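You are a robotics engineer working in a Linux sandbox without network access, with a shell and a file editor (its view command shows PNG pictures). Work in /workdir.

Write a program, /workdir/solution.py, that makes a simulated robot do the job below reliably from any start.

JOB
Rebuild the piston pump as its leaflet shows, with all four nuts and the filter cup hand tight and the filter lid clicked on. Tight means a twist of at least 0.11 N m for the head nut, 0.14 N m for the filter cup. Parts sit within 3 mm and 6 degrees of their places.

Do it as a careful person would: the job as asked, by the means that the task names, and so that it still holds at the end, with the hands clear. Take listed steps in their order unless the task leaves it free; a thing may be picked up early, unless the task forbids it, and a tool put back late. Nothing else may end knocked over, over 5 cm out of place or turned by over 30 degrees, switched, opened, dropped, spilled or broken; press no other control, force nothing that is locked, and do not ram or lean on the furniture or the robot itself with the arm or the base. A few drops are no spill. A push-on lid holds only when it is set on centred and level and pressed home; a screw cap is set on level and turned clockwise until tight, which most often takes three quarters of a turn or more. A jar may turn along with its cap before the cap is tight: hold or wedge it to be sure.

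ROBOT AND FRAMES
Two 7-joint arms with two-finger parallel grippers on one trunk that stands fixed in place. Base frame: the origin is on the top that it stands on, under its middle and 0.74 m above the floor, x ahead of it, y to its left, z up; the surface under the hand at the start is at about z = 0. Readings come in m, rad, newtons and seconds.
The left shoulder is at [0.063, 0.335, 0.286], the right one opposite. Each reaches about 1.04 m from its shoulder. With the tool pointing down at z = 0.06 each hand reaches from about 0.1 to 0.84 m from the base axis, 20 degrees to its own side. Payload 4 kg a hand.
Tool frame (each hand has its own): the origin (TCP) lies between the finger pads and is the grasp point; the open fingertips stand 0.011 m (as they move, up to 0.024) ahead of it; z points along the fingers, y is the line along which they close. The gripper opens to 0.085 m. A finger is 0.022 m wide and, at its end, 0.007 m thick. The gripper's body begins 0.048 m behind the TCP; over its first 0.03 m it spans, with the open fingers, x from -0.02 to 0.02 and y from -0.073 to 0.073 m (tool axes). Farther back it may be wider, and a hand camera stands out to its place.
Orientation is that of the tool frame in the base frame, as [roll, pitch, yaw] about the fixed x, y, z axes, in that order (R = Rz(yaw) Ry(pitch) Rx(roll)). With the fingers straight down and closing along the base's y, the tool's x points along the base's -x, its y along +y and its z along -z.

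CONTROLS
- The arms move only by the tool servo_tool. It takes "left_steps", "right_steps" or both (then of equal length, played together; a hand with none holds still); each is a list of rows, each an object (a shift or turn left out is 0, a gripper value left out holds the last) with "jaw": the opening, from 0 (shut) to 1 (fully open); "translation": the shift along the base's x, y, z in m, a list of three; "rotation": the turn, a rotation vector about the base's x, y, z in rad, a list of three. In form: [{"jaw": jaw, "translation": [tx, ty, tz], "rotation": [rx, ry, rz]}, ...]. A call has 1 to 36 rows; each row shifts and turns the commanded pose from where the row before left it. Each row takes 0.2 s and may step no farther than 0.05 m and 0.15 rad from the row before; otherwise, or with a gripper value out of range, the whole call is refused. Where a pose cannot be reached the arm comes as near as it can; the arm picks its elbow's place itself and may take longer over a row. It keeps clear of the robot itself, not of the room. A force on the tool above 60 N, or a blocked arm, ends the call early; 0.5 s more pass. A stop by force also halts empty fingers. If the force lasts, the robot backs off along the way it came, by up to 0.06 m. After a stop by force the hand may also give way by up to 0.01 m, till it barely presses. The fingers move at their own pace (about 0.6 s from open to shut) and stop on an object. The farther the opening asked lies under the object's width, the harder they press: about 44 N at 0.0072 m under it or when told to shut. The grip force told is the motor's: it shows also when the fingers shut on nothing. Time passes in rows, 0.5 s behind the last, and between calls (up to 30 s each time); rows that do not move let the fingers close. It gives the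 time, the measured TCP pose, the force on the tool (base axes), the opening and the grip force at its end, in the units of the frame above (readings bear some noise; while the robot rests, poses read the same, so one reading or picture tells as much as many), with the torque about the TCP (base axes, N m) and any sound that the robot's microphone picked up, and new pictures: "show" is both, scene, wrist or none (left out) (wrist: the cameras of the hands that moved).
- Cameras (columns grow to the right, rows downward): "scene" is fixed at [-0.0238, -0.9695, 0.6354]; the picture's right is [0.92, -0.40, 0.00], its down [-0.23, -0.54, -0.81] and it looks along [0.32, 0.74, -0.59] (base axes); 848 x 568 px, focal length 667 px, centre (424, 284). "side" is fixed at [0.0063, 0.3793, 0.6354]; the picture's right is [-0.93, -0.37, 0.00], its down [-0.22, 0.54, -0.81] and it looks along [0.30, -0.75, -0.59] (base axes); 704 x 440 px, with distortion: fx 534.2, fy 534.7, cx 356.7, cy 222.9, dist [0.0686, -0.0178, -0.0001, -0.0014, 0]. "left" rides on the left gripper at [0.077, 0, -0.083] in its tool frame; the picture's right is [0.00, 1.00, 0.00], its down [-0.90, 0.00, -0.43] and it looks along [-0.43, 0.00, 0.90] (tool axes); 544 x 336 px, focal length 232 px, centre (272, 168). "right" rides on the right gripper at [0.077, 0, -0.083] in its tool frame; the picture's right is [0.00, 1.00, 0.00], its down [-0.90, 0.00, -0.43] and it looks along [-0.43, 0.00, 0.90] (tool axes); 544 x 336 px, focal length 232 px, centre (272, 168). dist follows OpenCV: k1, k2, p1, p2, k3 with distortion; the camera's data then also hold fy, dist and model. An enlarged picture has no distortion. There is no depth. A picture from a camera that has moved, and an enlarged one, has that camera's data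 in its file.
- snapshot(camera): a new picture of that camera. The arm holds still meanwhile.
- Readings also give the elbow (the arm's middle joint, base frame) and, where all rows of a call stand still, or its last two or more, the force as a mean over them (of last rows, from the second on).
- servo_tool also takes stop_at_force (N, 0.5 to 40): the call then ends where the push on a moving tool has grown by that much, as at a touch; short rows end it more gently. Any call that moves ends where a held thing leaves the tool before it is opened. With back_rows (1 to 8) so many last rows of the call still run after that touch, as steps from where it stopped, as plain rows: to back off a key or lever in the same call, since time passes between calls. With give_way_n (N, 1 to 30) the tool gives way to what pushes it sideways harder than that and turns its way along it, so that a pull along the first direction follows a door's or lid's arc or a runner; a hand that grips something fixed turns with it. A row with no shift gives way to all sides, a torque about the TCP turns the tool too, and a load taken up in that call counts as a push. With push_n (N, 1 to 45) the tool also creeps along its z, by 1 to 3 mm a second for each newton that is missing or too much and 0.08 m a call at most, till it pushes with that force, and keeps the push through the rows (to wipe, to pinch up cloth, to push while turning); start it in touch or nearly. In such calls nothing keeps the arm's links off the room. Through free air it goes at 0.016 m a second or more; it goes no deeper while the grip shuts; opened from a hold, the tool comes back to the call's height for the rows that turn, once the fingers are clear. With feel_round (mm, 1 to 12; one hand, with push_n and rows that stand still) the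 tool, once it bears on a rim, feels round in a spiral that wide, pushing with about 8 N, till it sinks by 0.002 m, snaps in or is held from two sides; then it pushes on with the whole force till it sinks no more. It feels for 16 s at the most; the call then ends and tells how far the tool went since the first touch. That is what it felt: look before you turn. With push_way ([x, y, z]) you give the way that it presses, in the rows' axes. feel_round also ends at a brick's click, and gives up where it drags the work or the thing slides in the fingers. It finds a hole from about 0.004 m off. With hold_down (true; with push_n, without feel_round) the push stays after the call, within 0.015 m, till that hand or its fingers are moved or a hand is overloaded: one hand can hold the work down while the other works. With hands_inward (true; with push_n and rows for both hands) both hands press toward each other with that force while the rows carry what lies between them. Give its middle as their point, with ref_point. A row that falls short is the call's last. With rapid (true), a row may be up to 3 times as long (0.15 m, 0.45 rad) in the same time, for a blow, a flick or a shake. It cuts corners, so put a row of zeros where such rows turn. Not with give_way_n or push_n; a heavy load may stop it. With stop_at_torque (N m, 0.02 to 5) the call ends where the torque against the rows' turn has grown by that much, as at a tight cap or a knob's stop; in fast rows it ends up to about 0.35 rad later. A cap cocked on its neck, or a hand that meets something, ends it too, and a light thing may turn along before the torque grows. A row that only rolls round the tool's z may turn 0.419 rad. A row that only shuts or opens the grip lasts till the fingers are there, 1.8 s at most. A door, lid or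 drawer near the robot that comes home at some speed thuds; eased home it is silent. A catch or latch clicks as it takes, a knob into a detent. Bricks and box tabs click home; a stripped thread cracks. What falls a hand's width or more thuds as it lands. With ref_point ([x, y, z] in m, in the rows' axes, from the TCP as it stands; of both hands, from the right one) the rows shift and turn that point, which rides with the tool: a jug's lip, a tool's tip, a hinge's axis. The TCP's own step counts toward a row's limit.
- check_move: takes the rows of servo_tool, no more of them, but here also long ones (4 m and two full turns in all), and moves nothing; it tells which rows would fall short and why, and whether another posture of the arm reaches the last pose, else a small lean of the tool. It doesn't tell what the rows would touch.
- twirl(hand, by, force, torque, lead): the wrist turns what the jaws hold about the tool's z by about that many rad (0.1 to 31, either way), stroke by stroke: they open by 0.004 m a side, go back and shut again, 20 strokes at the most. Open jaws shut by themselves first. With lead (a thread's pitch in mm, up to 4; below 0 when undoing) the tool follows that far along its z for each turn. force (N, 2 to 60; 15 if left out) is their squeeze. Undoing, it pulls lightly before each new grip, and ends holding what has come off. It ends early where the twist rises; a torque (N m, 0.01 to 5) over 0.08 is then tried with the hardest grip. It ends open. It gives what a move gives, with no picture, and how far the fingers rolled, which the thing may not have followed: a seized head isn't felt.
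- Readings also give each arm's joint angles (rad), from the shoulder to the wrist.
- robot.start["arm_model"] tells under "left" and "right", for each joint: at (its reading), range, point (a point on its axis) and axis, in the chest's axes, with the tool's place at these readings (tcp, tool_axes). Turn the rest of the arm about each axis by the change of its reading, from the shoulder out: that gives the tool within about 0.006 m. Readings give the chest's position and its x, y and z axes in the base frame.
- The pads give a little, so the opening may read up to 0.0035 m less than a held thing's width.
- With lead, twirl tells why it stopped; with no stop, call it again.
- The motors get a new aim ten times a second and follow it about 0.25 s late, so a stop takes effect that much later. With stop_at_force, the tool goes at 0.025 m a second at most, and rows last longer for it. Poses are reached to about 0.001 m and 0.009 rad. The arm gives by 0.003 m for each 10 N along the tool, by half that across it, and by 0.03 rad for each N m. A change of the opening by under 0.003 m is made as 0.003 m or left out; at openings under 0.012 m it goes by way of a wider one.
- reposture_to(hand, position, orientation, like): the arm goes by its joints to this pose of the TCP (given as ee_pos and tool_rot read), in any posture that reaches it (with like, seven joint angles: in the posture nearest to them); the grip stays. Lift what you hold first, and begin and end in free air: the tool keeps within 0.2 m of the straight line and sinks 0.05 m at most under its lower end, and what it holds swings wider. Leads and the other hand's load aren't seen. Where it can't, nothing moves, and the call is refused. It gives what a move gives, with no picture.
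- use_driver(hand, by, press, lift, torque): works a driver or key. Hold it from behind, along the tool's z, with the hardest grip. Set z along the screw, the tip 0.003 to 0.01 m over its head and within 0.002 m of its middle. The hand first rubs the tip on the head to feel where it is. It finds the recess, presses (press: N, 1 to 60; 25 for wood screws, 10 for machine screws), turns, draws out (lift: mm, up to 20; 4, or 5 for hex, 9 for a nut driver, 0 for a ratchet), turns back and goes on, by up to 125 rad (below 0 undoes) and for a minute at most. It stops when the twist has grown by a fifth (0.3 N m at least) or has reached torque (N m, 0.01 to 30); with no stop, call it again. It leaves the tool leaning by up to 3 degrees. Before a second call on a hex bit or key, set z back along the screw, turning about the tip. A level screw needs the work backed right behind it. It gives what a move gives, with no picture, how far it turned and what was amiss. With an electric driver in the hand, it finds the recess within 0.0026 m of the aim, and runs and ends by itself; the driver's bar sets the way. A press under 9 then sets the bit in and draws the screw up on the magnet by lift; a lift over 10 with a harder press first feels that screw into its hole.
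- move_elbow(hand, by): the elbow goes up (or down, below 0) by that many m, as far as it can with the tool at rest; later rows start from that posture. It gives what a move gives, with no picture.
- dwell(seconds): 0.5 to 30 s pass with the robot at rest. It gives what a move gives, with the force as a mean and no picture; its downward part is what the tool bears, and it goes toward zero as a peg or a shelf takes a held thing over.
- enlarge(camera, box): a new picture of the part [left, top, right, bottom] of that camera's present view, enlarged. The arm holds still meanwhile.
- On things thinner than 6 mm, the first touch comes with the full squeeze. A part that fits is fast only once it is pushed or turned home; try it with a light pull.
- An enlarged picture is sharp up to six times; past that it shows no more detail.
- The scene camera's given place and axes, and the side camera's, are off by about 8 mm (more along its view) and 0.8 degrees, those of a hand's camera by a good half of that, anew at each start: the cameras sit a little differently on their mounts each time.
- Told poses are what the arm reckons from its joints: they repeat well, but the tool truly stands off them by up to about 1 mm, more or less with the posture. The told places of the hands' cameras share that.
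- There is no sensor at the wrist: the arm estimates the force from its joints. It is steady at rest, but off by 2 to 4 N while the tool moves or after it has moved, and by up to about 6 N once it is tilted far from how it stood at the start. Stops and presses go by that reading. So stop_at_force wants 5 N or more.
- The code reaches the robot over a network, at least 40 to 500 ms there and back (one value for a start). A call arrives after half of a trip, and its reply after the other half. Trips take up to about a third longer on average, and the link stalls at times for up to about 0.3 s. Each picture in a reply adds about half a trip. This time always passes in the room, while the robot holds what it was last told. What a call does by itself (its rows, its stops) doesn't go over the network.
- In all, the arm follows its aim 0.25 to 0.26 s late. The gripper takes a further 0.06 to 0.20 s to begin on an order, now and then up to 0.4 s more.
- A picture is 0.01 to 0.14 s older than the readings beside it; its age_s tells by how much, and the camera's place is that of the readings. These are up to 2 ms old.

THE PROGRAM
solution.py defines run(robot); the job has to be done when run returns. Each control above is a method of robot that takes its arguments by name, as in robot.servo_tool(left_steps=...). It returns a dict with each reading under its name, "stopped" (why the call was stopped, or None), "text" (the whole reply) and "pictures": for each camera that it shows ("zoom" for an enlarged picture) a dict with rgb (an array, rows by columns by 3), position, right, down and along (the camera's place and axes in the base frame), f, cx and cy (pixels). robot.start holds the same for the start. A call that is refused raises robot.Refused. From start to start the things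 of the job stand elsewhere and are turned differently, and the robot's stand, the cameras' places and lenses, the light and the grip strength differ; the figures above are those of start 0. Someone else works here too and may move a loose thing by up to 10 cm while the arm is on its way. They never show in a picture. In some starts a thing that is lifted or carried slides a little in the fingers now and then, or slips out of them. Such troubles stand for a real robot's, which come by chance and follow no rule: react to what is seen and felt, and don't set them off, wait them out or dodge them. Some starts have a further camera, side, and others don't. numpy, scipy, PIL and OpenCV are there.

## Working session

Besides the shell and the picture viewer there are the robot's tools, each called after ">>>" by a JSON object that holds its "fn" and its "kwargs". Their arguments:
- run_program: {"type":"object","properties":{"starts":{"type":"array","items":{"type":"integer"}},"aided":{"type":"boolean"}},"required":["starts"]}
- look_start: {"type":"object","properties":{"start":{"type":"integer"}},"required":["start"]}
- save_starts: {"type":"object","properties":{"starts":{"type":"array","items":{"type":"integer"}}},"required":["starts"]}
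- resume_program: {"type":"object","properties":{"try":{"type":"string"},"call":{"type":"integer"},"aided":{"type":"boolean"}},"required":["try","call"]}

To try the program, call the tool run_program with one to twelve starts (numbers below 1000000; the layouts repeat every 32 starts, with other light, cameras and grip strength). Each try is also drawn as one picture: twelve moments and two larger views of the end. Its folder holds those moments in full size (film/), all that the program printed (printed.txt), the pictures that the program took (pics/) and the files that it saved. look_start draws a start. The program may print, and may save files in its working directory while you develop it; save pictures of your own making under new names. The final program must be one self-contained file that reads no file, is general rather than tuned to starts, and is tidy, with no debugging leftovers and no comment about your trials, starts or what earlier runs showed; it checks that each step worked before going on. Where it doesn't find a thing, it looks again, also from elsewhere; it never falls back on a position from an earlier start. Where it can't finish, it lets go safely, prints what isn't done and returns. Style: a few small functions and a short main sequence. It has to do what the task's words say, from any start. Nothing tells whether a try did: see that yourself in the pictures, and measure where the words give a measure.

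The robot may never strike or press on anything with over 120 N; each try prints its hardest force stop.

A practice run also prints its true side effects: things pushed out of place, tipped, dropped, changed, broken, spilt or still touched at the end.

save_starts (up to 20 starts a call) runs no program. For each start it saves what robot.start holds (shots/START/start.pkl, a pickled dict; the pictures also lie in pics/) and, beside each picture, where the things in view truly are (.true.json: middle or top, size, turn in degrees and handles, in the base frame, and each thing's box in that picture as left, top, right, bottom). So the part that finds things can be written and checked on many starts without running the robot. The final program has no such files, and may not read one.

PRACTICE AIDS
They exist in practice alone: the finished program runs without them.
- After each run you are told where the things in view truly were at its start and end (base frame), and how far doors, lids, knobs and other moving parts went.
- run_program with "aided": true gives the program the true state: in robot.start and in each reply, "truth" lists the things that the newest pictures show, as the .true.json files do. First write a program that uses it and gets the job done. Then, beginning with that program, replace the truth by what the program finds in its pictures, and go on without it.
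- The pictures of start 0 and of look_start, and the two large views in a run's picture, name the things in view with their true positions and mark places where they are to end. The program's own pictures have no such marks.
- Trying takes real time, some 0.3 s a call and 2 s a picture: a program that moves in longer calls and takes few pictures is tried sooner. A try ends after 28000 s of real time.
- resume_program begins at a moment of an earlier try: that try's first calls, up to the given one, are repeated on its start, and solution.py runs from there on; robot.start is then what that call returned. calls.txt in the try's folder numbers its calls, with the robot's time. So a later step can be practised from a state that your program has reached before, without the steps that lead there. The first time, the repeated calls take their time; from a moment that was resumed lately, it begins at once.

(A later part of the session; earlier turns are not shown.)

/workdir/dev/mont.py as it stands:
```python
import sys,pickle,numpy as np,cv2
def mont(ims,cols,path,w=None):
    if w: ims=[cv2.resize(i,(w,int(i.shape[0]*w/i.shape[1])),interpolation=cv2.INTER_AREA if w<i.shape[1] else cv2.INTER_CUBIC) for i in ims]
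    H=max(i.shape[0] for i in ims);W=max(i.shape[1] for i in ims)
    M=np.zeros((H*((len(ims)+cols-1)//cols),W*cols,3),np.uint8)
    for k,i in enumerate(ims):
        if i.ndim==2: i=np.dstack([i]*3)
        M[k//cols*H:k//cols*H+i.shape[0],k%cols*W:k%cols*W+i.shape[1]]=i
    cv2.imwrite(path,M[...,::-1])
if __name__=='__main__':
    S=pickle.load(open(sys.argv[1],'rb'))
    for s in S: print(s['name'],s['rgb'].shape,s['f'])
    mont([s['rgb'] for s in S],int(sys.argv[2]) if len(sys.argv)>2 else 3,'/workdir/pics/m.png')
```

```bash
cd /workdir && cat src/e_arm.py dev/wrap.py build.py
```

```text
# ---------------------------------------------------------------- the arm

OPEN, WRIST = 85, 309.5
NEAREST, FARTHEST = 250, 712     # the wrist's reach from the shoulder
CAMERA = pose((76.8, 0, -82.6), (0, -0.445, 0)) @ pose(turn=(0, 0, np.pi / 2))
PICTURE = np.array([544, 336])


class Trouble(Exception):
    """A step did not work."""


def hand_pose(at, yaw, lean=0.0):
    """Fingers down, the camera on the side that yaw points to, and the fingers leant towards that side."""
    return pose(at, (0, 0, yaw)) @ pose(turn=(np.pi, 0, 0)) @ pose(turn=(0, lean, 0))


def yaw_of(tool):
    return np.arctan2(tool[0, 1], -tool[1, 1])


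def fingertip(width):
    """How far ahead of the TCP the fingertips stand at this opening."""
    return 24 - 13 * (max(width, 0) / OPEN) ** 2.6


def fingers(width):
    tip = fingertip(width)
    return Shape([(slab(22.5, 8.5, y=side * (width / 2 + 4)), tip - 40, tip) for side in (1, -1)]
                 + [(slab(40, 30, y=side * (width / 2 + 16)), -78, tip - 38) for side in (1, -1)])


@functools.cache
def hand_points(width):
    """Points all over the fingers, the gripper's body, the camera and the wrist, in the tool frame."""
    body = Shape([(slab(40, width + 20), -78, fingertip(width) - 38), (slab(46, 50, x=80), -112, -66), (slab(60, 30, x=50), -150, -112)]
                 + [(disc(96, sides=10), z - 50, z) for z in range(-110, -300, -50)])
    return np.vstack([fingers(width).edges, body.edges])[:, :3]


class Arm:
    def __init__(self, robot, side):
        self.robot, self.side, self.reading = robot, side, robot.start
        joints = np.array(robot.start["arm_model"][side]["point"]) + robot.start["chest position"]
        self.shoulder = np.r_[joints[0, :2], joints[1, 2]] * 1000
        self.lens = {key: robot.start["pictures"][side][key] for key in ("f", "cx", "cy")}
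        self.mount = np.eye(4)

    def call(self, control, **arguments):
        self.reading = getattr(self.robot, control)(**arguments)
        return self.reading

    @property
    def tool(self):
        turn = Rotation.from_euler("xyz", self.reading[self.side + "_tool_rot"]).as_rotvec()
        return pose(np.array(self.reading[self.side + "_ee_pos"]) * 1000, turn)

    @property
    def width(self):
        return self.reading[self.side + "_gripper_width"] * 1000

    @property
    def twist(self):
        """The torque with which the work resists a clockwise turn."""
        return self.reading[self.side + "_moment"][2]

    def holds(self, width):
        return abs(self.width - width) < 3.5 and self.reading[self.side + "_grasp_force"] > 6

    def rows(self, path):
        return [{"translation": ((b - a)[:3, 3] / 1000).tolist(), "rotation": turn_between(a, b).tolist()}
                for a, b in zip([self.tool] + path, path)]

    def play(self, rows, opening=None, **options):
        """Runs the rows. Tells whether they ran to their end."""
        if opening is not None:
            rows[0]["jaw"] = float(np.clip(opening / OPEN, 0, 1))
        return not any(self.call("servo_tool", **{self.side + "_steps": rows[k:k + 36]}, **options)["stopped"]
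                       for k in range(0, len(rows), 36))

    def shift(self, by, turn=(0, 0, 0), step=30, swing=0.12, **options):
        count = int(max(norm(by) / step, norm(turn) / swing)) + 1
        return self.play([{"translation": (np.array(by) / 1000 / count).tolist(),
                           "rotation": (np.array(turn) / count).tolist()} for _ in range(count)], **options)

    def glide(self, goal, start=None, **options):
        start = self.tool if start is None else start
        return self.shift((goal - start)[:3, 3], turn_between(start, goal), **options)

    def grip(self, opening):
        self.play([{}, {}], opening)

    def polar(self, tool):
        """The wrist's distance and bearing from the shoulder, the TCP's height, the hand's roll and its lean."""
        out = apply(tool, (0, 0, -WRIST)) - self.shoulder
        return np.array([norm(out[:2]), bearing(out), tool[2, 3], wrap(yaw_of(tool) - bearing(out)),
                         np.arctan2(tool[2, 0], -tool[2, 2])])

    def station(self):
        """The present pose in polar form, with the roll counted as the last joint stands."""
        here, joint = self.polar(self.tool), self.reading[self.side + "_joint angles"][6]
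        here[3] = joint + wrap(here[3] - joint)
        return here

    def from_polar(self, radius, way, height, roll, lean):
        tool = hand_pose((0, 0, height), way + roll, lean)
        tool[:2, 3] = (self.shoulder + radius * heading(way) + WRIST * tool[:3, 2])[:2]
        return tool

    def raised(self, station, height):
        """The station at this height or above, drawn in as far as the arm's reach needs."""
        height = max(height, station[2])
        rise = height + WRIST * np.cos(station[4]) - self.shoulder[2]
        return np.r_[min(station[0], np.sqrt(FARTHEST ** 2 - rise ** 2)), station[1], height, station[3:]]

    def arc(self, stations):
        """Poses a row apart through these polar stations. Such a path swings round the arm's own base."""
        path = []
        for a, b in zip(stations, stations[1:]):
            radius, way, height, _, lean = np.abs(b - a)
            length = np.hypot(np.hypot(radius, way * max(a[0], b[0])), height) + WRIST * (lean + way * max(
                abs(np.sin(a[4])), abs(np.sin(b[4]))))
            count = int(np.ceil(max(length / 46, (abs((b - a)[[1, 3]].sum()) + lean) / 0.14) - 0.02))
            path += [self.from_polar(*(a + (b - a) * (k + 1) / count)) for k in range(count)]
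        return path

    def swing(self, *stations, **options):
        return self.play(self.rows(self.arc([self.station(), *map(np.array, stations)])) or [{}], **options)

    def strain(self, tool):
        """How awkward the pose is for the arm; 100 or more where it is out of reach."""
        span = norm(apply(tool, (0, 0, -WRIST)) - self.shoulder)
        _, way, _, roll, lean = self.polar(tool)
        margin = min(span - NEAREST, FARTHEST - span, 100 * (2.85 - abs(roll)), 300 * (2.1 - abs(way)))
        return 100 * (margin < 0) + max(20 - margin, 0) / 4 + abs(roll) / 4 + 30 * abs(lean)

    def reaches(self, station):
        path = self.arc([self.station(), station])
        rows = self.rows(path[::-1 - len(path) // 30][::-1]) or [{}]
        return "would fall short" not in self.robot.check_move(**{self.side + "_steps": rows})["text"]

    def picture(self, box):
        """Enlarges this box of the hand camera's view, at most six times."""
        half = np.clip((np.array(box[2:]) - box[:2]) / 2, PICTURE / 12, PICTURE / 2)
        middle = np.clip((np.array(box[2:]) + box[:2]) / 2, half, PICTURE - half)
        reply = self.robot.enlarge(camera=self.side, box=np.r_[middle - half, middle + half].round().astype(int).tolist())
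        view = View(reply["pictures"]["zoom"], self.mount)
        view.tool = view.told @ inv(CAMERA)
        view.screens.append(Thing(Kind("fingers", fingers(self.width), GREY), view.tool))
        return view

    def close_up(self, points, margin):
        points = apply(inv(self.tool @ CAMERA @ self.mount), points)
        scale = self.lens["f"] / np.maximum(points[:, 2:], 20)
        pixels = points[:, :2] * scale + (self.lens["cx"], self.lens["cy"])
        return self.picture(np.r_[(pixels - margin * scale).min(0), (pixels + margin * scale).max(0)])




# ================= development wrapper
import pickle, time, traceback, os
np.set_printoptions(suppress=True, precision=2, linewidth=220)
LOGF = open('log.txt', 'w'); SHOTS = []; NV = [0]; SPY = [None]
def log(*a): LOGF.write(' '.join(str(x) for x in a) + '\n'); LOGF.flush()
def print(*a): log('PRINT', *a)
class Spy:
    def __init__(s, r): s.r = r; s.start = r.start; s.Refused = r.Refused; s.n = 0; s.truth = []
    def __getattr__(s, n):
        def f(**k):
            s.n += 1
            try: r = getattr(s.r, n)(**k)
            except s.Refused as e: log('REFUSED', n, e); raise
            if n == 'enlarge':
                s.truth = r.get('truth', []); SHOTS.append(dict(r['pictures']['zoom'], truth=s.truth))
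            elif n == 'check_move':
                if 'fall short' in r['text']: log('  #%d' % s.n, 'check', r['text'][:300].replace('\n', ' | '))
            elif 'clock' in r:
                o = {a: b for a, b in k.items() if 'steps' not in a}
                extra = [l for l in r['text'].split('\n') if not l.startswith(('left', 'right_', 'chest', 'clock', 'right joints', 'truth'))]
                log('  #%d' % s.n, r['clock'], n[:5], len(k.get('right_steps', [])), o or '', np.array(r['right_ee_pos']) * 1e3, 'F', r['right_wrist_force'], 'Mz', r['right_moment'][2], 'w', '%.1f' % (r['right_gripper_width'] * 1e3), r['right_grasp_force'], '|q', np.array(r['right_joint angles']), 'el', r['right_elbow'][2], '|', *extra)
            return r
        return f
def show(v, shape, where, name):
    im = v.rgb.astype(np.uint8).copy()
    for p in v.edges(shape, where)[1]: cv2.circle(im, tuple((p * 16).round().astype(int).tolist()), 10, (0, 255, 0), -1, cv2.LINE_AA, 4)
    NV[0] += 1; cv2.putText(im, '%d %s' % (NV[0], name), (4, 14), 0, 0.5, (255, 255, 0)); cv2.imwrite('v%03d.jpg' % NV[0], im[..., ::-1]); return NV[0]
def desc(w): return '%s yaw %.1f tilt %s' % (w[:3, 3], np.degrees(bearing(w[:, 0])), np.degrees(w[:2, 2]))
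_refine = refine; LASTS = [0]
def refine(views, shape, where, freedom=LEVEL, reaches=(6, 4, 3, 2, 2)):
    w, s = _refine(views, shape, where, freedom, reaches)
    caller = __import__('sys')._getframe(1); who = caller.f_code.co_name
    if who in ('seen_in_place', 'measure_pump', 'measure_load', 'recognise'):
        who += '(free)' if freedom is FREE else ''
        n = show(views[0], shape, w, who + ' %.2f' % s) if freedom is not FREE or s > 0.5 > LASTS[0] else ''
        LASTS[0] = s
        log(' fit', n, who, desc(w), 'score %.2f' % s)
    return w, s
_identify = identify
def identify(views, kind, at, yaw, reach):
    t = _identify(views, kind, at, yaw, reach)
    if __import__('sys')._getframe(1).f_code.co_name != 'find':
        log(' fit', 'hover', kind.name, desc(t.where), 'moved', t.middle - at, 'score %.2f' % t.score)
    return t
_survey = Bench.survey
def survey(self):
    a = len(SHOTS); log('SURVEY'); _survey(self)
    pickle.dump(dict(shots=SHOTS[a:], mount=self.arm.mount), open('survey%d.pkl' % self.surveys, 'wb'))
    log(' mount', self.arm.mount[:3, 3], turn_between(np.eye(4), self.arm.mount) * 1e3, 'pump', desc(self.pump.where))
    for k in PARTS + [NUT_BLOCK, PISTON_BLOCK, LEAFLET]:
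        log(' found', k.name, *['%.2f@%.0f,%.0f,%.0f%s' % (t.score, *t.middle, '' if t.where[2, 2] > .9 else '(tilted)') for t in self.things if t.kind is k and (t.score > 0.4 or k is LEAFLET)])
Bench.survey = survey
KK = {k.name: k for k in PARTS + [NUT_BLOCK, PISTON_BLOCK, LEAFLET]}
_persevere = persevere
def persevere(bench, step):
    i = [s is step for s in STEPS].index(True); sh = bench.pump.kind.shape
    log('STEP', i, step.kind.name, 'call', SPY[0].n, 'real %.0f' % (time.time() - T0)); del SHOTS[:]
    pickle.dump(dict(step=i, mount=bench.arm.mount, shoulder=bench.arm.shoulder, lens=bench.arm.lens, pump=(sh.solids, sh.marks, bench.pump.where), things=[(t.kind.name, t.where, t.score) for t in bench.things], surveys=bench.surveys), open('state%d.pkl' % i, 'wb'))
    try: return _persevere(bench, step)
    finally:
        if KEEP: pickle.dump(SHOTS, open('shots%d.pkl' % i, 'wb'))
_run = run; T0 = time.time()
def run(robot):
    SPY[0] = robot = Spy(robot)
    try:
        if not RESUME: return _run(robot)
        S = pickle.loads(RESUME); arm = Arm.__new__(Arm); arm.robot, arm.side, arm.mount, arm.shoulder, arm.lens = robot, 'right', S['mount'], S['shoulder'], S['lens']
        arm.call('dwell', seconds=0.5); bench = Bench(arm); bench.calibrated, bench.surveys = True, S['surveys']
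        bench.pump = Thing(replace(CRANKCASE, shape=Shape(*S['pump'][:2])), S['pump'][2]); bench.things = [Thing(KK[n], w, s) for n, w, s in S['things'] if n in KK]
        if 'experiment' in globals(): return experiment(bench, S['step'])
        for step in STEPS[S['step']:LAST]: persevere(bench, step)
    except Exception: log('CRASH', traceback.format_exc())
    finally: log('END real %.0f' % (time.time() - T0))
"""build.py [final] [last=N] [resume=path] [extra=file] [keep=1]"""
import sys,glob
o=dict(a.split('=') if '=' in a else (a,1) for a in sys.argv[1:])
s=''.join(open(f).read() for f in sorted(glob.glob('/workdir/src/[a-z]_*.py')))
if 'final' not in o:
    s+='\nRESUME=%r\nLAST=%s\nKEEP=%s\n'%(open(o['resume'],'rb').read() if 'resume' in o else None,o.get('last'),o.get('keep',0))
    if 'last' in o and 'resume' not in o: s+='del STEPS[LAST:]\n'
    s+=open('/workdir/dev/wrap.py').read()
    if 'extra' in o: s+=open(o['extra']).read()
compile(s,'solution.py','exec'); open('/workdir/solution.py','w').write(s); print(len(s.split('\n')),'lines')
```

```bash
cd /workdir && cat src/f_job.py
```

```text
# ---------------------------------------------------------------- the bench

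# Polar stations (wrist distance, bearing, lean) from which the hand camera sees the whole bench.
SURVEY = [(290, -1.55, 0), (300, -0.9, 0), (370, -0.72, 0.33), (370, -0.2, 0.3), (300, -0.25, 0), (300, 0.4, 0),
          (363, 0.33, 0.33), (345, 0.8, 0.47), (389, 1.28, 0.3), (300, 1.05, 0), (270, 1.72, 0)]
WIDE = (136, 32, 408, 200)
HOVER = 60


class Bench:
    """What the robot knows of the pump and the things round it, and how the hand moves among them."""

    def __init__(self, arm):
        self.arm, self.pump, self.things, self.surveys = arm, Thing(CRANKCASE, None), [], 0
        self.load = None        # the thing in the fingers, with its pose in the tool frame
        self.fixed, self.calibrated = [POLE], False

    def survey(self):
        """Looks the whole bench over, each time from other places than the last."""
        for _ in range(4):
            turn, height = ((0, 400), (-0.22, 370), (0.2, 385))[self.surveys % 3]
            self.surveys += 1
            views = self.sweep(turn, height)
            if self.find_pump(views) and (self.calibrated or self.calibrate(views)):
                leaflet = find_leaflet(views, self.pump.where)
                for view in views:
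                    view.screens += leaflet + [self.pump, POLE]
                self.things = leaflet + find(views, PARTS) + find(views, [NUT_BLOCK]) + find(views, [PISTON_BLOCK])
                return
        raise Trouble("the crankcase was not found")

    def sweep(self, turn, height):
        arm, views = self.arm, []
        arm.swing(arm.raised(arm.station(), height))
        for radius, way, lean in SURVEY[::1 if arm.station()[1] < 0 else -1]:
            arm.swing((radius, min(way + turn, 1.72), height, 0, lean))
            views.append(arm.picture(WIDE))
        return views

    def find_pump(self, views):
        found = [thing for thing in find(views, [self.pump.kind]) if thing.score > 0.3]
        if found:
            turn = 0 if self.pump.where is None else round(wrap(self.pump.yaw - found[0].yaw) / np.pi) * np.pi
            self.pump.where = moved(found[0].where, turn=turn * UP)
        return bool(found)

    def calibrate(self, views):
        """Finds how the camera sits on the hand, from views of the crankcase all round."""
        arm, pump = self.arm, self.pump
        for roll, height in ((2.0, 250), (0, 190), (-2.0, 250)):
            goal = arm.polar(hand_pose(pump.where[:3, 3] + height * UP, bearing(pump.middle - arm.shoulder) + roll))
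            arm.swing(arm.raised(goal, arm.tool[2, 3]), goal)
            views.append(arm.picture((136, 52, 408, 220)))
        showing = [view for view in views if view.shows(pump.where[None, :3, 3])[0]]
        mount, where, _ = fit_mount(showing, pump.kind.shape, pump.where)
        self.calibrated = all(refine([view], pump.kind.shape, where, FLAT, (2,))[1] > 0.3 for view in views[-3:])
        if self.calibrated:
            arm.mount, pump.where = mount, where
            for view in views:
                view.camera = view.told @ mount
        return self.calibrated

    def best(self, kind):
        """The likeliest thing of this kind. Those far from the pump may belong to another kit."""
        def rank(thing):
            return thing.score - max(norm(thing.middle[:2] - self.pump.middle[:2]) - 330, 0) / 600
        found = [thing for thing in self.things if thing.kind is kind and rank(thing) > 0.33]
        return max(found, key=rank, default=None)

    def gaps(self, points, but=None):
        """How far the points keep from the bench's top and from each thing near them."""
        low, high = points.min(0), points.max(0)
        things = [thing for thing in self.things + self.fixed + [self.pump] if thing is not but
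                  and (thing.score > 0.45 or thing.kind is LEAFLET)
                  and norm(np.clip(thing.middle, low, high) - thing.middle) < thing.kind.shape.radius + 25]
        return np.array([low[2]] + [thing.distance(points) for thing in things])

    def travel(self, goal, opening=None):
        """Moves to the pose over everything in the way, and comes down to it feeling for what isn't known."""
        arm = self.arm
        points = hand_points(round(max(arm.width, opening or 0)))
        if self.load:
            points = np.r_[points, self.load.corners]
        for height in range(int(self.pump.corners[:, 2].max() + points[:, 2].max()) + 18, 400, 30):
            ends = arm.raised(arm.station(), height), arm.raised(arm.polar(goal), height)
            if all(self.gaps(apply(tool, points)).min() > 15 for tool in arm.arc(ends)):
                break
        arrived = arm.swing(*ends, opening=opening)
        if arrived and ends[1][2] > goal[2, 3] + 5:
            arrived = arm.swing(arm.polar(goal), stop_at_force=14)
        self.check_load()
        if not arrived or norm((goal - arm.tool)[:3, 3]) > 12:
            raise Trouble("the hand's way was blocked")

    def check_load(self):
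        if self.load and not self.arm.holds(self.load.width(np.eye(4))):
            name, self.load = self.load.kind.name, None
            raise Trouble(f"the {name} left the fingers")

    def release(self):
        self.load = None
        self.arm.grip(self.arm.width + 9)

    def measure_load(self):
        """Looks how the load sits in the fingers, in which it may have slid and turned. Gives the tool's pose."""
        self.check_load()
        kind, expected = self.load.kind, Thing(self.load.kind, self.arm.tool @ self.load.where)
        view = self.arm.close_up(expected.corners, 8)
        where, score = refine([view], kind.shape, search(view, kind.shape, [expected.where], 5))
        tilted, tilted_score = refine([view], kind.shape, where, FREE)
        if max(score, tilted_score) < 0.6:
            slid = [moved(expected.where, -drop * UP, turn * view.tool[:3, 1])
                    for drop in np.arange(0, 18, 2) for turn in (0, -0.1, 0.1, -0.22, 0.22)]
            tilted, tilted_score = max(refine([view], kind.shape, search(view, kind.shape, slid, 6), FREE),
                                       (tilted, tilted_score), key=lambda fit: fit[1])
        tilt = norm(turn_between(where, tilted)[:2])
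        if tilted_score > score + (0.04 if tilt > 0.01 + 0.5 / kind.shape.radius else 0.2):
            where, score = tilted, tilted_score
        if score < 0.33:
            raise Trouble(f"the {kind.name} was not recognised in the fingers")
        self.load.where = inv(view.tool) @ where
        return view.tool

    def measure_pump(self):
        """Fits the pump's pose from close by. Where it has been moved, finds it again and gives False."""
        arm, pump = self.arm, self.pump
        top = pump.kind.shape.high[2]
        view = arm.close_up(apply(pump.where, [(*corner, z) for corner in DECK for z in (top - 84, top)]), 10)
        view.screens += [Thing(self.load.kind, view.tool @ self.load.where)] if self.load else []
        where, score = refine([view], pump.kind.shape, search(view, pump.kind.shape, [pump.where], 6))
        if score > 0.4:
            pump.where = where
            return True
        arm.swing(arm.raised(arm.station(), 340))
        if not self.find_pump([arm.picture((70, 0, 474, 250))]):
            self.survey()
        return False


# ---------------------------------------------------------------- picking up

def grasps(thing):
    """Tool poses with the fingers on both sides of an upright thing. A leaning finger holds with its lower corner."""
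    kind = thing.kind
    for spin in np.arange(0, 6.2, min(kind.period, np.pi / 2) or np.pi / 12):
        for lean in (0, 0.12, -0.12, 0.22, -0.22, 0.3, -0.3, 0.38, -0.38, 0.46, 0.54, 0.62, 0.7):
            tips = hand_pose(apply(thing.where, (kind.tips + 5 * abs(np.sin(lean))) * UP), thing.yaw + spin, lean)
            yield tips @ pose((np.clip(20 * lean, -6, 6), 0, -fingertip(thing.width(tips))))


def choose(bench, options, but=None):
    """Of these options (tool pose, opening, cost), the one that is easiest for the arm and clearest of other things."""
    arm, ranked = bench.arm, []
    for tool, opening, cost in options:
        cost += arm.strain(tool) + norm(turn_between(arm.tool, tool))
        if cost < 100:
            gaps = bench.gaps(apply(tool, hand_points(round(opening))), but)
            cost += min((np.maximum(14 - gaps[1:], 0) ** 2).sum() / 12, 60) + 100 * (gaps.min() < 0.5)
            ranked.append((cost, tool))
    for cost, tool in sorted(ranked, key=lambda entry: entry[0])[:12]:
        if cost < 100 and arm.reaches(arm.polar(tool)):
            return tool
    raise Trouble("the hand finds no way to the place")


def recognise(bench, thing):
    """Makes sure of a thing on the bench from close by. Gives the tool's pose."""
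    view = bench.arm.close_up(thing.corners, 13)
    view.screens.append(bench.pump)
    thing.where = identify([view], thing.kind, thing.middle, thing.yaw, 10).where
    where, score = refine([view], thing.kind.shape, thing.where)
    if score < 0.42 or norm((where - thing.where)[:3, 3]) > 6:
        bench.things.remove(thing)
        raise Trouble(f"the {thing.kind.name} is not where it was seen")
    return view.tool


def pick(bench, thing):
    """Hovers over the thing and takes it. Where a finger meets something, it tries another way round."""
    arm, kind, blocked, above = bench.arm, thing.kind, [], None

    def option(tool):
        width = thing.width(tool)
        return tool, min(width + 12, OPEN), 15 * (width > 70) + sum(15 * (tool[:3, 1] @ way) ** 4 for way in blocked)

    for _ in range(8):
        tool = choose(bench, map(option, grasps(thing)), thing)
        width, opening = thing.width(tool), option(tool)[1]
        if above is None or norm(turn_between(above, tool)) > 0.6:
            bench.travel(moved(tool, HOVER * UP), opening)
            above = recognise(bench, thing)
            continue
        arm.glide(moved(tool, 25 * UP), above)
        if arm.shift(-25 * UP, step=5, stop_at_force=8) or arm.tool[2, 3] < tool[2, 3] + 1.5:
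            arm.grip(width - 12)
            if arm.holds(width):
                spin = 0 if kind.period == np.pi else wrap(yaw_of(tool) - thing.yaw)
                bench.load = Thing(kind, inv(tool) @ thing.where @ pose(turn=spin * UP))
                bench.things.remove(thing)
                bench.fixed += [thing] if kind is PLATE else []     # its rest stays there
                arm.shift(40 * UP, step=15)
                return bench.check_load()
            arm.grip(opening)
        arm.shift(HOVER * UP)
        above, blocked = None, blocked + [tool[:3, 1]]
    raise Trouble(f"the {kind.name} could not be gripped")


def free_spots(bench):
    """The places round the pump that have most room and are easy to reach."""
    grid = bench.pump.where[:3, 3] * (1, 1, 0) + list(itertools.product(range(-200, 141, 20), range(-260, 261, 20), [0]))
    grid = [at for at in grid if 300 < norm((at - bench.arm.shoulder)[:2]) < 540]
    things = bench.things + bench.fixed + [bench.pump]
    return sorted(grid, key=lambda at: -min(thing.distance([at + 5 * UP]) for thing in things if thing.score > 0.3))[:6]


def set_down(bench):
    """Stands the load on a free spot of the bench, so that it can be gripped anew."""
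    arm, load = bench.arm, bench.load
    bench.measure_load()
    tool = choose(bench, [(load.kind.resting(at, yaw) @ inv(load.where), arm.width + 9, rank)
                          for rank, at in enumerate(free_spots(bench)) for yaw in np.arange(12) * np.pi / 6])
    bench.travel(moved(tool, 20 * UP))
    bench.measure_load()
    arm.shift(-((arm.tool @ load.where)[2, 3] + 4) * UP, step=2, stop_at_force=6)
    bench.check_load()
    bench.things.append(Thing(load.kind, arm.tool @ load.where))
    bench.release()
    arm.shift(HOVER * UP, step=10)


# ---------------------------------------------------------------- putting together

@dataclass
class Step:
    kind: Kind
    seat: tuple             # where the part's foot ends, in the pump's frame
    entry: float            # the foot's height where it first meets the pump
    release: float          # and where the fingers let go
    fasten: object = None


def placing_pose(bench, step, height):
    """The tool pose that puts the load's foot over its seat at this height."""
    tools = [bench.pump.where @ pose((*step.seat[:2], height), turn * UP) @ inv(bench.load.where) for turn in (0, np.pi)]
    return min(tools, key=lambda tool: bench.arm.strain(tool) + norm(turn_between(bench.arm.tool, tool)))


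def fetch(bench, step):
    """Gets the step's part into the fingers, in a grip with which it can be put in."""
    for _ in range(5):
        if not bench.load:
            if not bench.best(step.kind):
                raise Trouble(f"no {step.kind.name} was found")
            pick(bench, bench.best(step.kind))
        tool = placing_pose(bench, step, step.release)
        if bench.arm.strain(tool) < 100 and bench.gaps(apply(tool, hand_points(round(bench.arm.width) + 9))).min() > -0.5:
            return
        set_down(bench)
    raise Trouble(f"the {step.kind.name} cannot be held so that it goes in")


def bring(bench, step):
    """Carries the load to the pump and lines it up just over its place."""
    arm, clear = bench.arm, max(bench.pump.kind.shape.high[2] + 16, step.entry + 10)
    for _ in range(4):
        above = placing_pose(bench, step, clear)
        bench.travel(moved(above, -60 * heading(yaw_of(above))))
        tool = bench.measure_load()
        if bench.measure_pump():
            break
    else:
        raise Trouble("the pump was not recognised")
    above = placing_pose(bench, step, clear)
    arm.glide(above, tool)
    arm.glide(placing_pose(bench, step, step.entry + 4), above, stop_at_force=10)
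    for _ in range(4):
        tool = bench.measure_load()
        goal = placing_pose(bench, step, step.entry + 4)
        shift, turn = (goal - tool)[:3, 3], turn_between(tool, goal)
        if norm(shift[:2]) < 0.45 and norm(turn) * step.kind.shape.radius < 0.6:
            break
        arm.shift(0.8 * shift, 0.8 * turn)


def lower(bench, step):
    """Lowers the load into its place, feeling round for the way wherever it catches."""
    arm, overrun = bench.arm, 0 if step.kind in (PISTON, FILTER) else 3

    def gap():
        bench.check_load()
        return (inv(bench.pump.where) @ arm.tool @ bench.load.where)[2, 3] - step.release

    for _ in range(4):
        free = arm.shift(-min(gap() + overrun, 8) * UP, step=1, stop_at_force=7)
        if free and gap() > 4:
            free = arm.shift((3 - gap()) * UP, step=5, stop_at_force=12)
        if free and gap() + overrun > 1:
            arm.shift(-(gap() + overrun) * UP, step=1, stop_at_force=7)
        bench.measure_load()
        if gap() < 2:
            return
        arm.play([{}, {}], push_n=9, feel_round=3, push_way=[0, 0, -1])
    raise Trouble(f"the {step.kind.name} does not go into its place")


def seen_in_place(bench, step, height):
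    """Draws the hand back and gives the part as it is seen on the pump, if its foot is at this height."""
    arm, kind = bench.arm, step.kind
    arm.shift(HOVER * UP)
    due = bench.pump.where @ pose((*step.seat[:2], height))
    view = arm.close_up(Thing(kind, due).corners, 7)
    view.screens.append(bench.pump)
    guesses = [moved(due, turn=spin * UP) for spin in np.arange(6 if kind is NUT else 1) * np.pi / 18]
    where, score = refine([view], kind.shape, search(view, kind.shape, guesses, 4))
    if score < 0.33 or norm((where - due)[:3, 3]) > 2.5:
        raise Trouble(f"the {kind.name} is not seen in its place")
    return Thing(kind, where)


def screw_down(bench, step, part):
    """Turns the part clockwise, stroke by stroke, until the twist rises or it pries the fingers apart."""
    arm, kind = bench.arm, step.kind
    pitch, flats, tips = (1.0, np.pi / 3, 9) if kind is NUT else (1.5, 0.01, 15)
    run_in, turned = (step.release - step.seat[2] - 0.8) / pitch * 2 * np.pi, 0
    way, size = bearing(part.middle - arm.shoulder), part.width(part.where)

    def gripping(roll):
        foot = bench.pump.where[2, 3] + max(step.release - turned / (2 * np.pi) * pitch, step.seat[2])
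        return np.r_[arm.polar(hand_pose(part.where[:3, 3], 0))[:2], foot + tips + fingertip(size), roll, 0]

    def first_roll():
        return 2.7 - (way + 2.7 - part.yaw + turned) % flats

    arm.swing(arm.raised(gripping(first_roll()), arm.tool[2, 3]), opening=size + 8)
    arm.swing(gripping(first_roll()), stop_at_force=12)
    while turned < run_in + 5 * np.pi:
        arm.grip(size - 12)
        width, roll = arm.width, arm.station()[3]
        if not arm.holds(size):
            raise Trouble(f"the {kind.name} could not be gripped for turning")
        while roll > -2.4:
            turn = min(roll + 2.7, max(run_in - turned, 0.65))
            arm.shift(-turn / (2 * np.pi) * pitch * UP, -turn * UP, swing=0.21, stop_at_torque=0.35)
            turned, roll = turned + roll - arm.station()[3], arm.station()[3]
            if arm.twist > 0.4 or (kind is NUT and arm.width > width + 0.45):
                return arm.grip(size + 8)
        arm.grip(size + 8)
        goal = arm.from_polar(*gripping(first_roll()))
        arm.shift((goal - arm.tool)[:3, 3], (first_roll() - arm.station()[3]) * UP, swing=0.21)
    raise Trouble(f"the {kind.name} does not get tight")


def press_home(bench, step, part):
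    """Presses on the lid's middle with the shut fingertips until it clicks."""
    arm = bench.arm
    top = apply(part.where, (0, 0, 18))
    bench.travel(hand_pose(top + (fingertip(0) + 12) * UP, yaw_of(arm.tool)), 0)
    for force in (32, 40):
        arm.shift(-30 * UP, step=1.6, stop_at_force=force)
        if "snap" in str(arm.reading.get("heard")):
            return
        arm.shift(15 * UP, step=5)
    raise Trouble("the lid did not click")


STEPS = ([Step(CYLINDER, (0, 0, 50), 134, 50), Step(PISTON, (0, 0, 24), 55, 42), Step(PLATE, (0, 0, 94), 134, 94)]
         + [Step(VALVE, (*pocket, 98), 102, 98) for pocket in POCKETS] + [Step(HEAD, (0, 0, 102), 134, 102)]
         + [Step(NUT, (*stud, 122), 134, 128, screw_down) for stud in STUDS]
         + [Step(CUP, (0, 0, 128), 137, 133, screw_down), Step(FILTER, (0, 0, 139), 158, 141.5),
            Step(LID, (0, 0, 153), 158, 154, press_home)])


def install(bench, step):
    fetch(bench, step)
    bring(bench, step)
    lower(bench, step)
    bench.release()
    if step.fasten:
        step.fasten(bench, step, seen_in_place(bench, step, step.release))
    part = seen_in_place(bench, step, step.seat[2])
    bench.pump.add(Thing(step.kind, moved(bench.pump.where @ pose(step.seat), turn=(part.yaw - bench.pump.yaw) * UP)))


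def persevere(bench, step):
    """Does the step. After trouble it looks the bench over and tries again."""
    for _ in range(5):
        try:
            return install(bench, step)
        except Trouble as trouble:
            print(f"Trying again: {trouble}.")
            if not bench.load:
                bench.arm.grip(OPEN)
                bench.survey()
    install(bench, step)


def park(arm):
    """Swings the idle arm out of the way."""
    here = arm.raised(arm.station(), 390) - (40, 0, 0, 0, 0)
    arm.swing(here, (400, 0.9, 400, here[3], 0))


def run(robot):
    bench, steps = Bench(Arm(robot, "right")), list(STEPS)
    try:
        park(Arm(robot, "left"))
        bench.survey()
        while steps:
            persevere(bench, steps[0])
            steps.pop(0)
    except (Trouble, robot.Refused) as trouble:
        print(f"Stopped: {trouble}. Not done: {', '.join(step.kind.name for step in steps)}.")
    bench.arm.swing(bench.arm.raised(bench.arm.station(), 320))
```

View /workdir/start0/pics/000_scene.png

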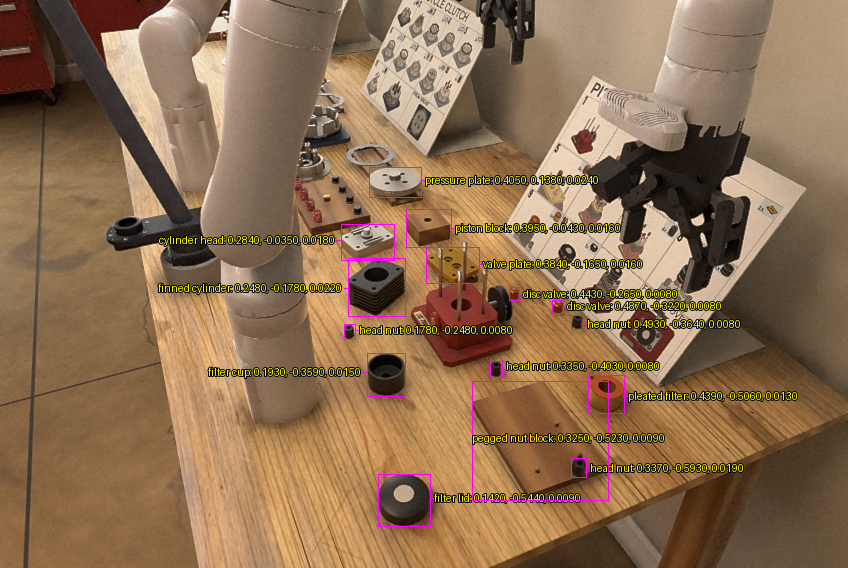

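```bash
cd /workdir && ls; ls runs | tail -30; cat lg.sh vv.py dev/sub.py; W=200 ./lg.sh 024_start66 | tail -60
```

```text
build.py
dev
lay.py
lg.sh
pics
runs
shots
solution.py
src
start0
summ.py
vv.py
008_start4
009_start15
010_start15
011_start15
012_start15
013_start15
014_start15
015_start15
016_start15
017_start15
018_start15
019_start15
020_start15
021_start15
022_start32
022_start37
022_start41
022_start46
022_start52
022_start53
022_start58
022_start59
023_start66
023_start67
023_start72
023_start74
024_start66
024_start67
024_start72
024_start74
#!/bin/bash
# lg.sh run_dir [from_pattern] : compact log
sed -E 's/ \|q .* el [0-9.]+ \|//; s/servo //' runs/$1/log.txt | cut -c1-${W:-190}
"""vv.py run:n,n,... run:n ... [cols]"""
import sys,cv2,glob
sys.path.insert(0,'/workdir/dev')
from mont import mont
ims=[];cols=3;w=None
for a in sys.argv[1:]:
    if ':' not in a:
        if int(a)<20: cols=int(a)
        else: w=int(a)
        continue
    r,ns=a.split(':'); d=glob.glob('/workdir/runs/'+r.replace('_','_start'))[0]
    for n in ns.split(','):
        for k in (range(int(n.split('-')[0]),int(n.split('-')[1])+1) if '-' in n else [int(n)]):
            i=cv2.imread(d+'/v%03d.jpg'%k)
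            if i is not None: ims.append(i[...,::-1])
mont(ims,cols,'/tmp/m.jpg',w)
def sub(f,*pairs):
    f='/workdir/'+f; s=open(f).read()
    for a,b in zip(pairs[::2],pairs[1::2]):
        assert a in s,(f,a); s=s.replace(a,b)
    open(f,'w').write(s)
def cut(f,a,b,new):
    f='/workdir/'+f; s=open(f).read(); i=s.index(a); j=s.index(b,i+1) if b else len(s); open(f,'w').write(s[:i]+new+s[j:])
  #171 357.0 6  [ 480.9 -518.3  369.4] F [0.2, -0.5, -0.9] Mz 0.09 w 85.1 0.0
  #173 360.3 4  [ 328.1 -464.8  370.4] F [1.0, 1.1, 0.3] Mz 0.04 w 85.1 0.1
  #175 362.9 5  [ 355.7 -276.2  369.6] F [1.3, -0.3, -2.6] Mz -0.04 w 85.1 0.0
  #177 365.2 4  [ 520.3 -279.9  369.9] F [0.7, 1.0, -1.2] Mz -0.18 w 85.1 0.0
  #179 368.1 7  [465.7 -63.7 370.3] F [0.8, -0.8, -0.5] Mz 0.15 w 85.1 0.0
  #181 371.1 7  [294.8  88.9 369.9] F [2.0, 0.1, -1.0] Mz 0.35 w 85.1 0.0
  #183 373.9 6  [ 263.2 -110.   370.6] F [0.5, 1.3, -0.3] Mz 0.16 w 85.1 0.1
  #185 376.6 5  [ 78.9 -60.  369.3] F [0.7, 1.0, -0.8] Mz -0.05 w 85.1 0.1
 mount [ 1.59 -5.08  4.93] [-1.44  8.19 -2.39] pump [ 331.59 -104.28    0.  ] yaw 90.1 tilt [0. 0.]
 found finned cylinder
 found piston 0.45@476,-254,44
 found valve plate 0.75@372,36,16
 found disc valve 0.84@299,-433,8 0.68@219,302,19(tilted) 0.64@217,260,8(tilted) 0.60@219,348,19(tilted) 0.41@346,4,8(tilted) 0.40@-59,-446,8(tilted)
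 found cylinder head 0.75@459,-3,17
 found head nut 0.82@153,-409,8 0.79@197,-142,8 0.78@254,-89,8 0.72@491,-172,8 0.61@658,179,7(tilted) 0.52@298,343,20 0.49@299,299,20 0.47@298,254,20 0.43@378,-107,19(tilted) 0.41@389,285,19(tilted) 0
 found filter cup 0.75@461,-250,15
 found pleated filter 0.85@380,-280,13
 found filter lid 0.80@375,-409,7
 found nut block 0.77@257,-295,6 0.54@264,313,6
 found piston block 0.63@396,158,16
 found leaflet 0.37@618,-88,132
  #188 399.5 14  [ 476.3 -253.5  162.9] F [0.3, -0.4, -2.5] Mz -0.09 w 49.3 0.1
  #189 401.1 1 {'stop_at_force': 14} [ 475.1 -253.8  147.8] F [0.7, 0.7, -0.5] Mz 0.13 w 49.3 0.0
 fit hover piston [ 466.07 -243.74    0.  ] yaw -0.4 tilt [0. 0.] moved [ -9.74  10.   -11.5 ] score 0.13
 fit 21 recognise [ 466.14 -243.73    0.24] yaw 0.3 tilt [0. 0.] score 0.14
PRINT Trying again: the piston is not where it was seen.
  #191 403.6 2  [ 475.4 -253.9  148.2] F [0.3, 1.2, -0.3] Mz 0.23 w 85.1 0.1
SURVEY
  #192 406.5 6  [ 476.2 -254.   384.1] F [1.0, 1.1, -0.3] Mz -0.04 w 85.1 0.1
  #193 410.6 15  [ 20.3 -63.7 386.4] F [0.1, 1.5, -0.3] Mz -0.1 w 85.1 0.1
  #195 413.6 4  [153.4 -44.7 384.2] F [-1.1, 0.5, -0.9] Mz 0.08 w 85.1 0.1
  #197 417.1 6  [105.6 147.7 385.6] F [0.1, 0.8, 0.4] Mz -0.11 w 85.1 0.1
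  #199 420.9 7  [321.5  78.4 384.8] F [1.1, 1.5, -1.4] Mz 0.15 w 85.1 0.0
  #201 423.8 7  [460.  -95.9 384. ] F [-0.2, 1.2, -1.4] Mz -0.23 w 85.1 0.1
  #203 426.2 4  [ 307.2 -161.1  385.4] F [-0.6, 0.8, -1.0] Mz -0.05 w 85.1 0.0
  #205 428.9 5  [ 360.2 -345.7  385.1] F [-0.5, 1.1, -0.9] Mz 0.02 w 85.1 0.1
  #207 431.2 4  [ 522.  -329.2  384.8] F [1.3, 1.0, -2.4] Mz -0.06 w 85.1 0.0
  #209 434.7 6  [ 467.9 -563.9  384.6] F [0.3, 1.1, -1.2] Mz -0.1 w 85.1 0.1
  #211 437.4 5  [ 290.  -523.   385.8] F [0.9, 1.0, -0.7] Mz -0.04 w 85.1 0.0
  #213 440.1 5  [ 123.  -613.2  384.2] F [0.9, 2.2, -0.7] Mz -0.03 w 85.1 0.1
 mount [ 1.59 -5.08  4.93] [-1.44  8.19 -2.39] pump [ 331.71 -104.35   -0.  ] yaw 90.1 tilt [0. 0.]
 found finned cylinder
 found piston
 found valve plate 0.75@372,37,16
 found disc valve 0.76@299,-433,8 0.62@143,35,8 0.55@222,254,20 0.50@223,299,20 0.49@223,343,20 0.44@53,-446,8(tilted)
 found cylinder head 0.72@459,-3,17
 found head nut 0.80@153,-409,8 0.77@196,-142,8 0.77@492,-172,8 0.72@254,-89,8 0.58@299,343,20 0.56@299,299,20 0.54@614,-837,19(tilted) 0.52@299,254,20
 found filter cup 0.77@461,-250,15
 found pleated filter 0.88@380,-280,13
 found filter lid 0.84@376,-409,7
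 found nut block 0.71@257,-295,6 0.44@264,313,6
 found piston block 0.49@396,158,16
 found leaflet 0.39@618,-88,132
  #216 465.2 24  [397.4   4.4 160.9] F [0.7, -0.2, -0.9] Mz 0.14 w 49.3 0.0
  #217 467.4 1 {'stop_at_force': 14} [396.3   6.8 148.3] F [0.2, 0.3, 0.7] Mz 0.08 w 49.3 0.0
 fit hover piston [387.97  -1.68   0.  ] yaw -0.1 tilt [0. 0.] moved [ -8.4   -7.81 -11.5 ] score 0.17
 fit 22 recognise [388.1   -2.39   2.53] yaw 0.1 tilt [0. 0.] score 0.19
PRINT Stopped: the piston is not where it was seen. Not done: piston, valve plate, disc valve, disc valve, cylinder head, head nut.
  #219 469.9 4  [393.7   5.6 319.5] F [-0.3, 1.3, -1.2] Mz 0.01 w 49.3 0.0
END real 393
```

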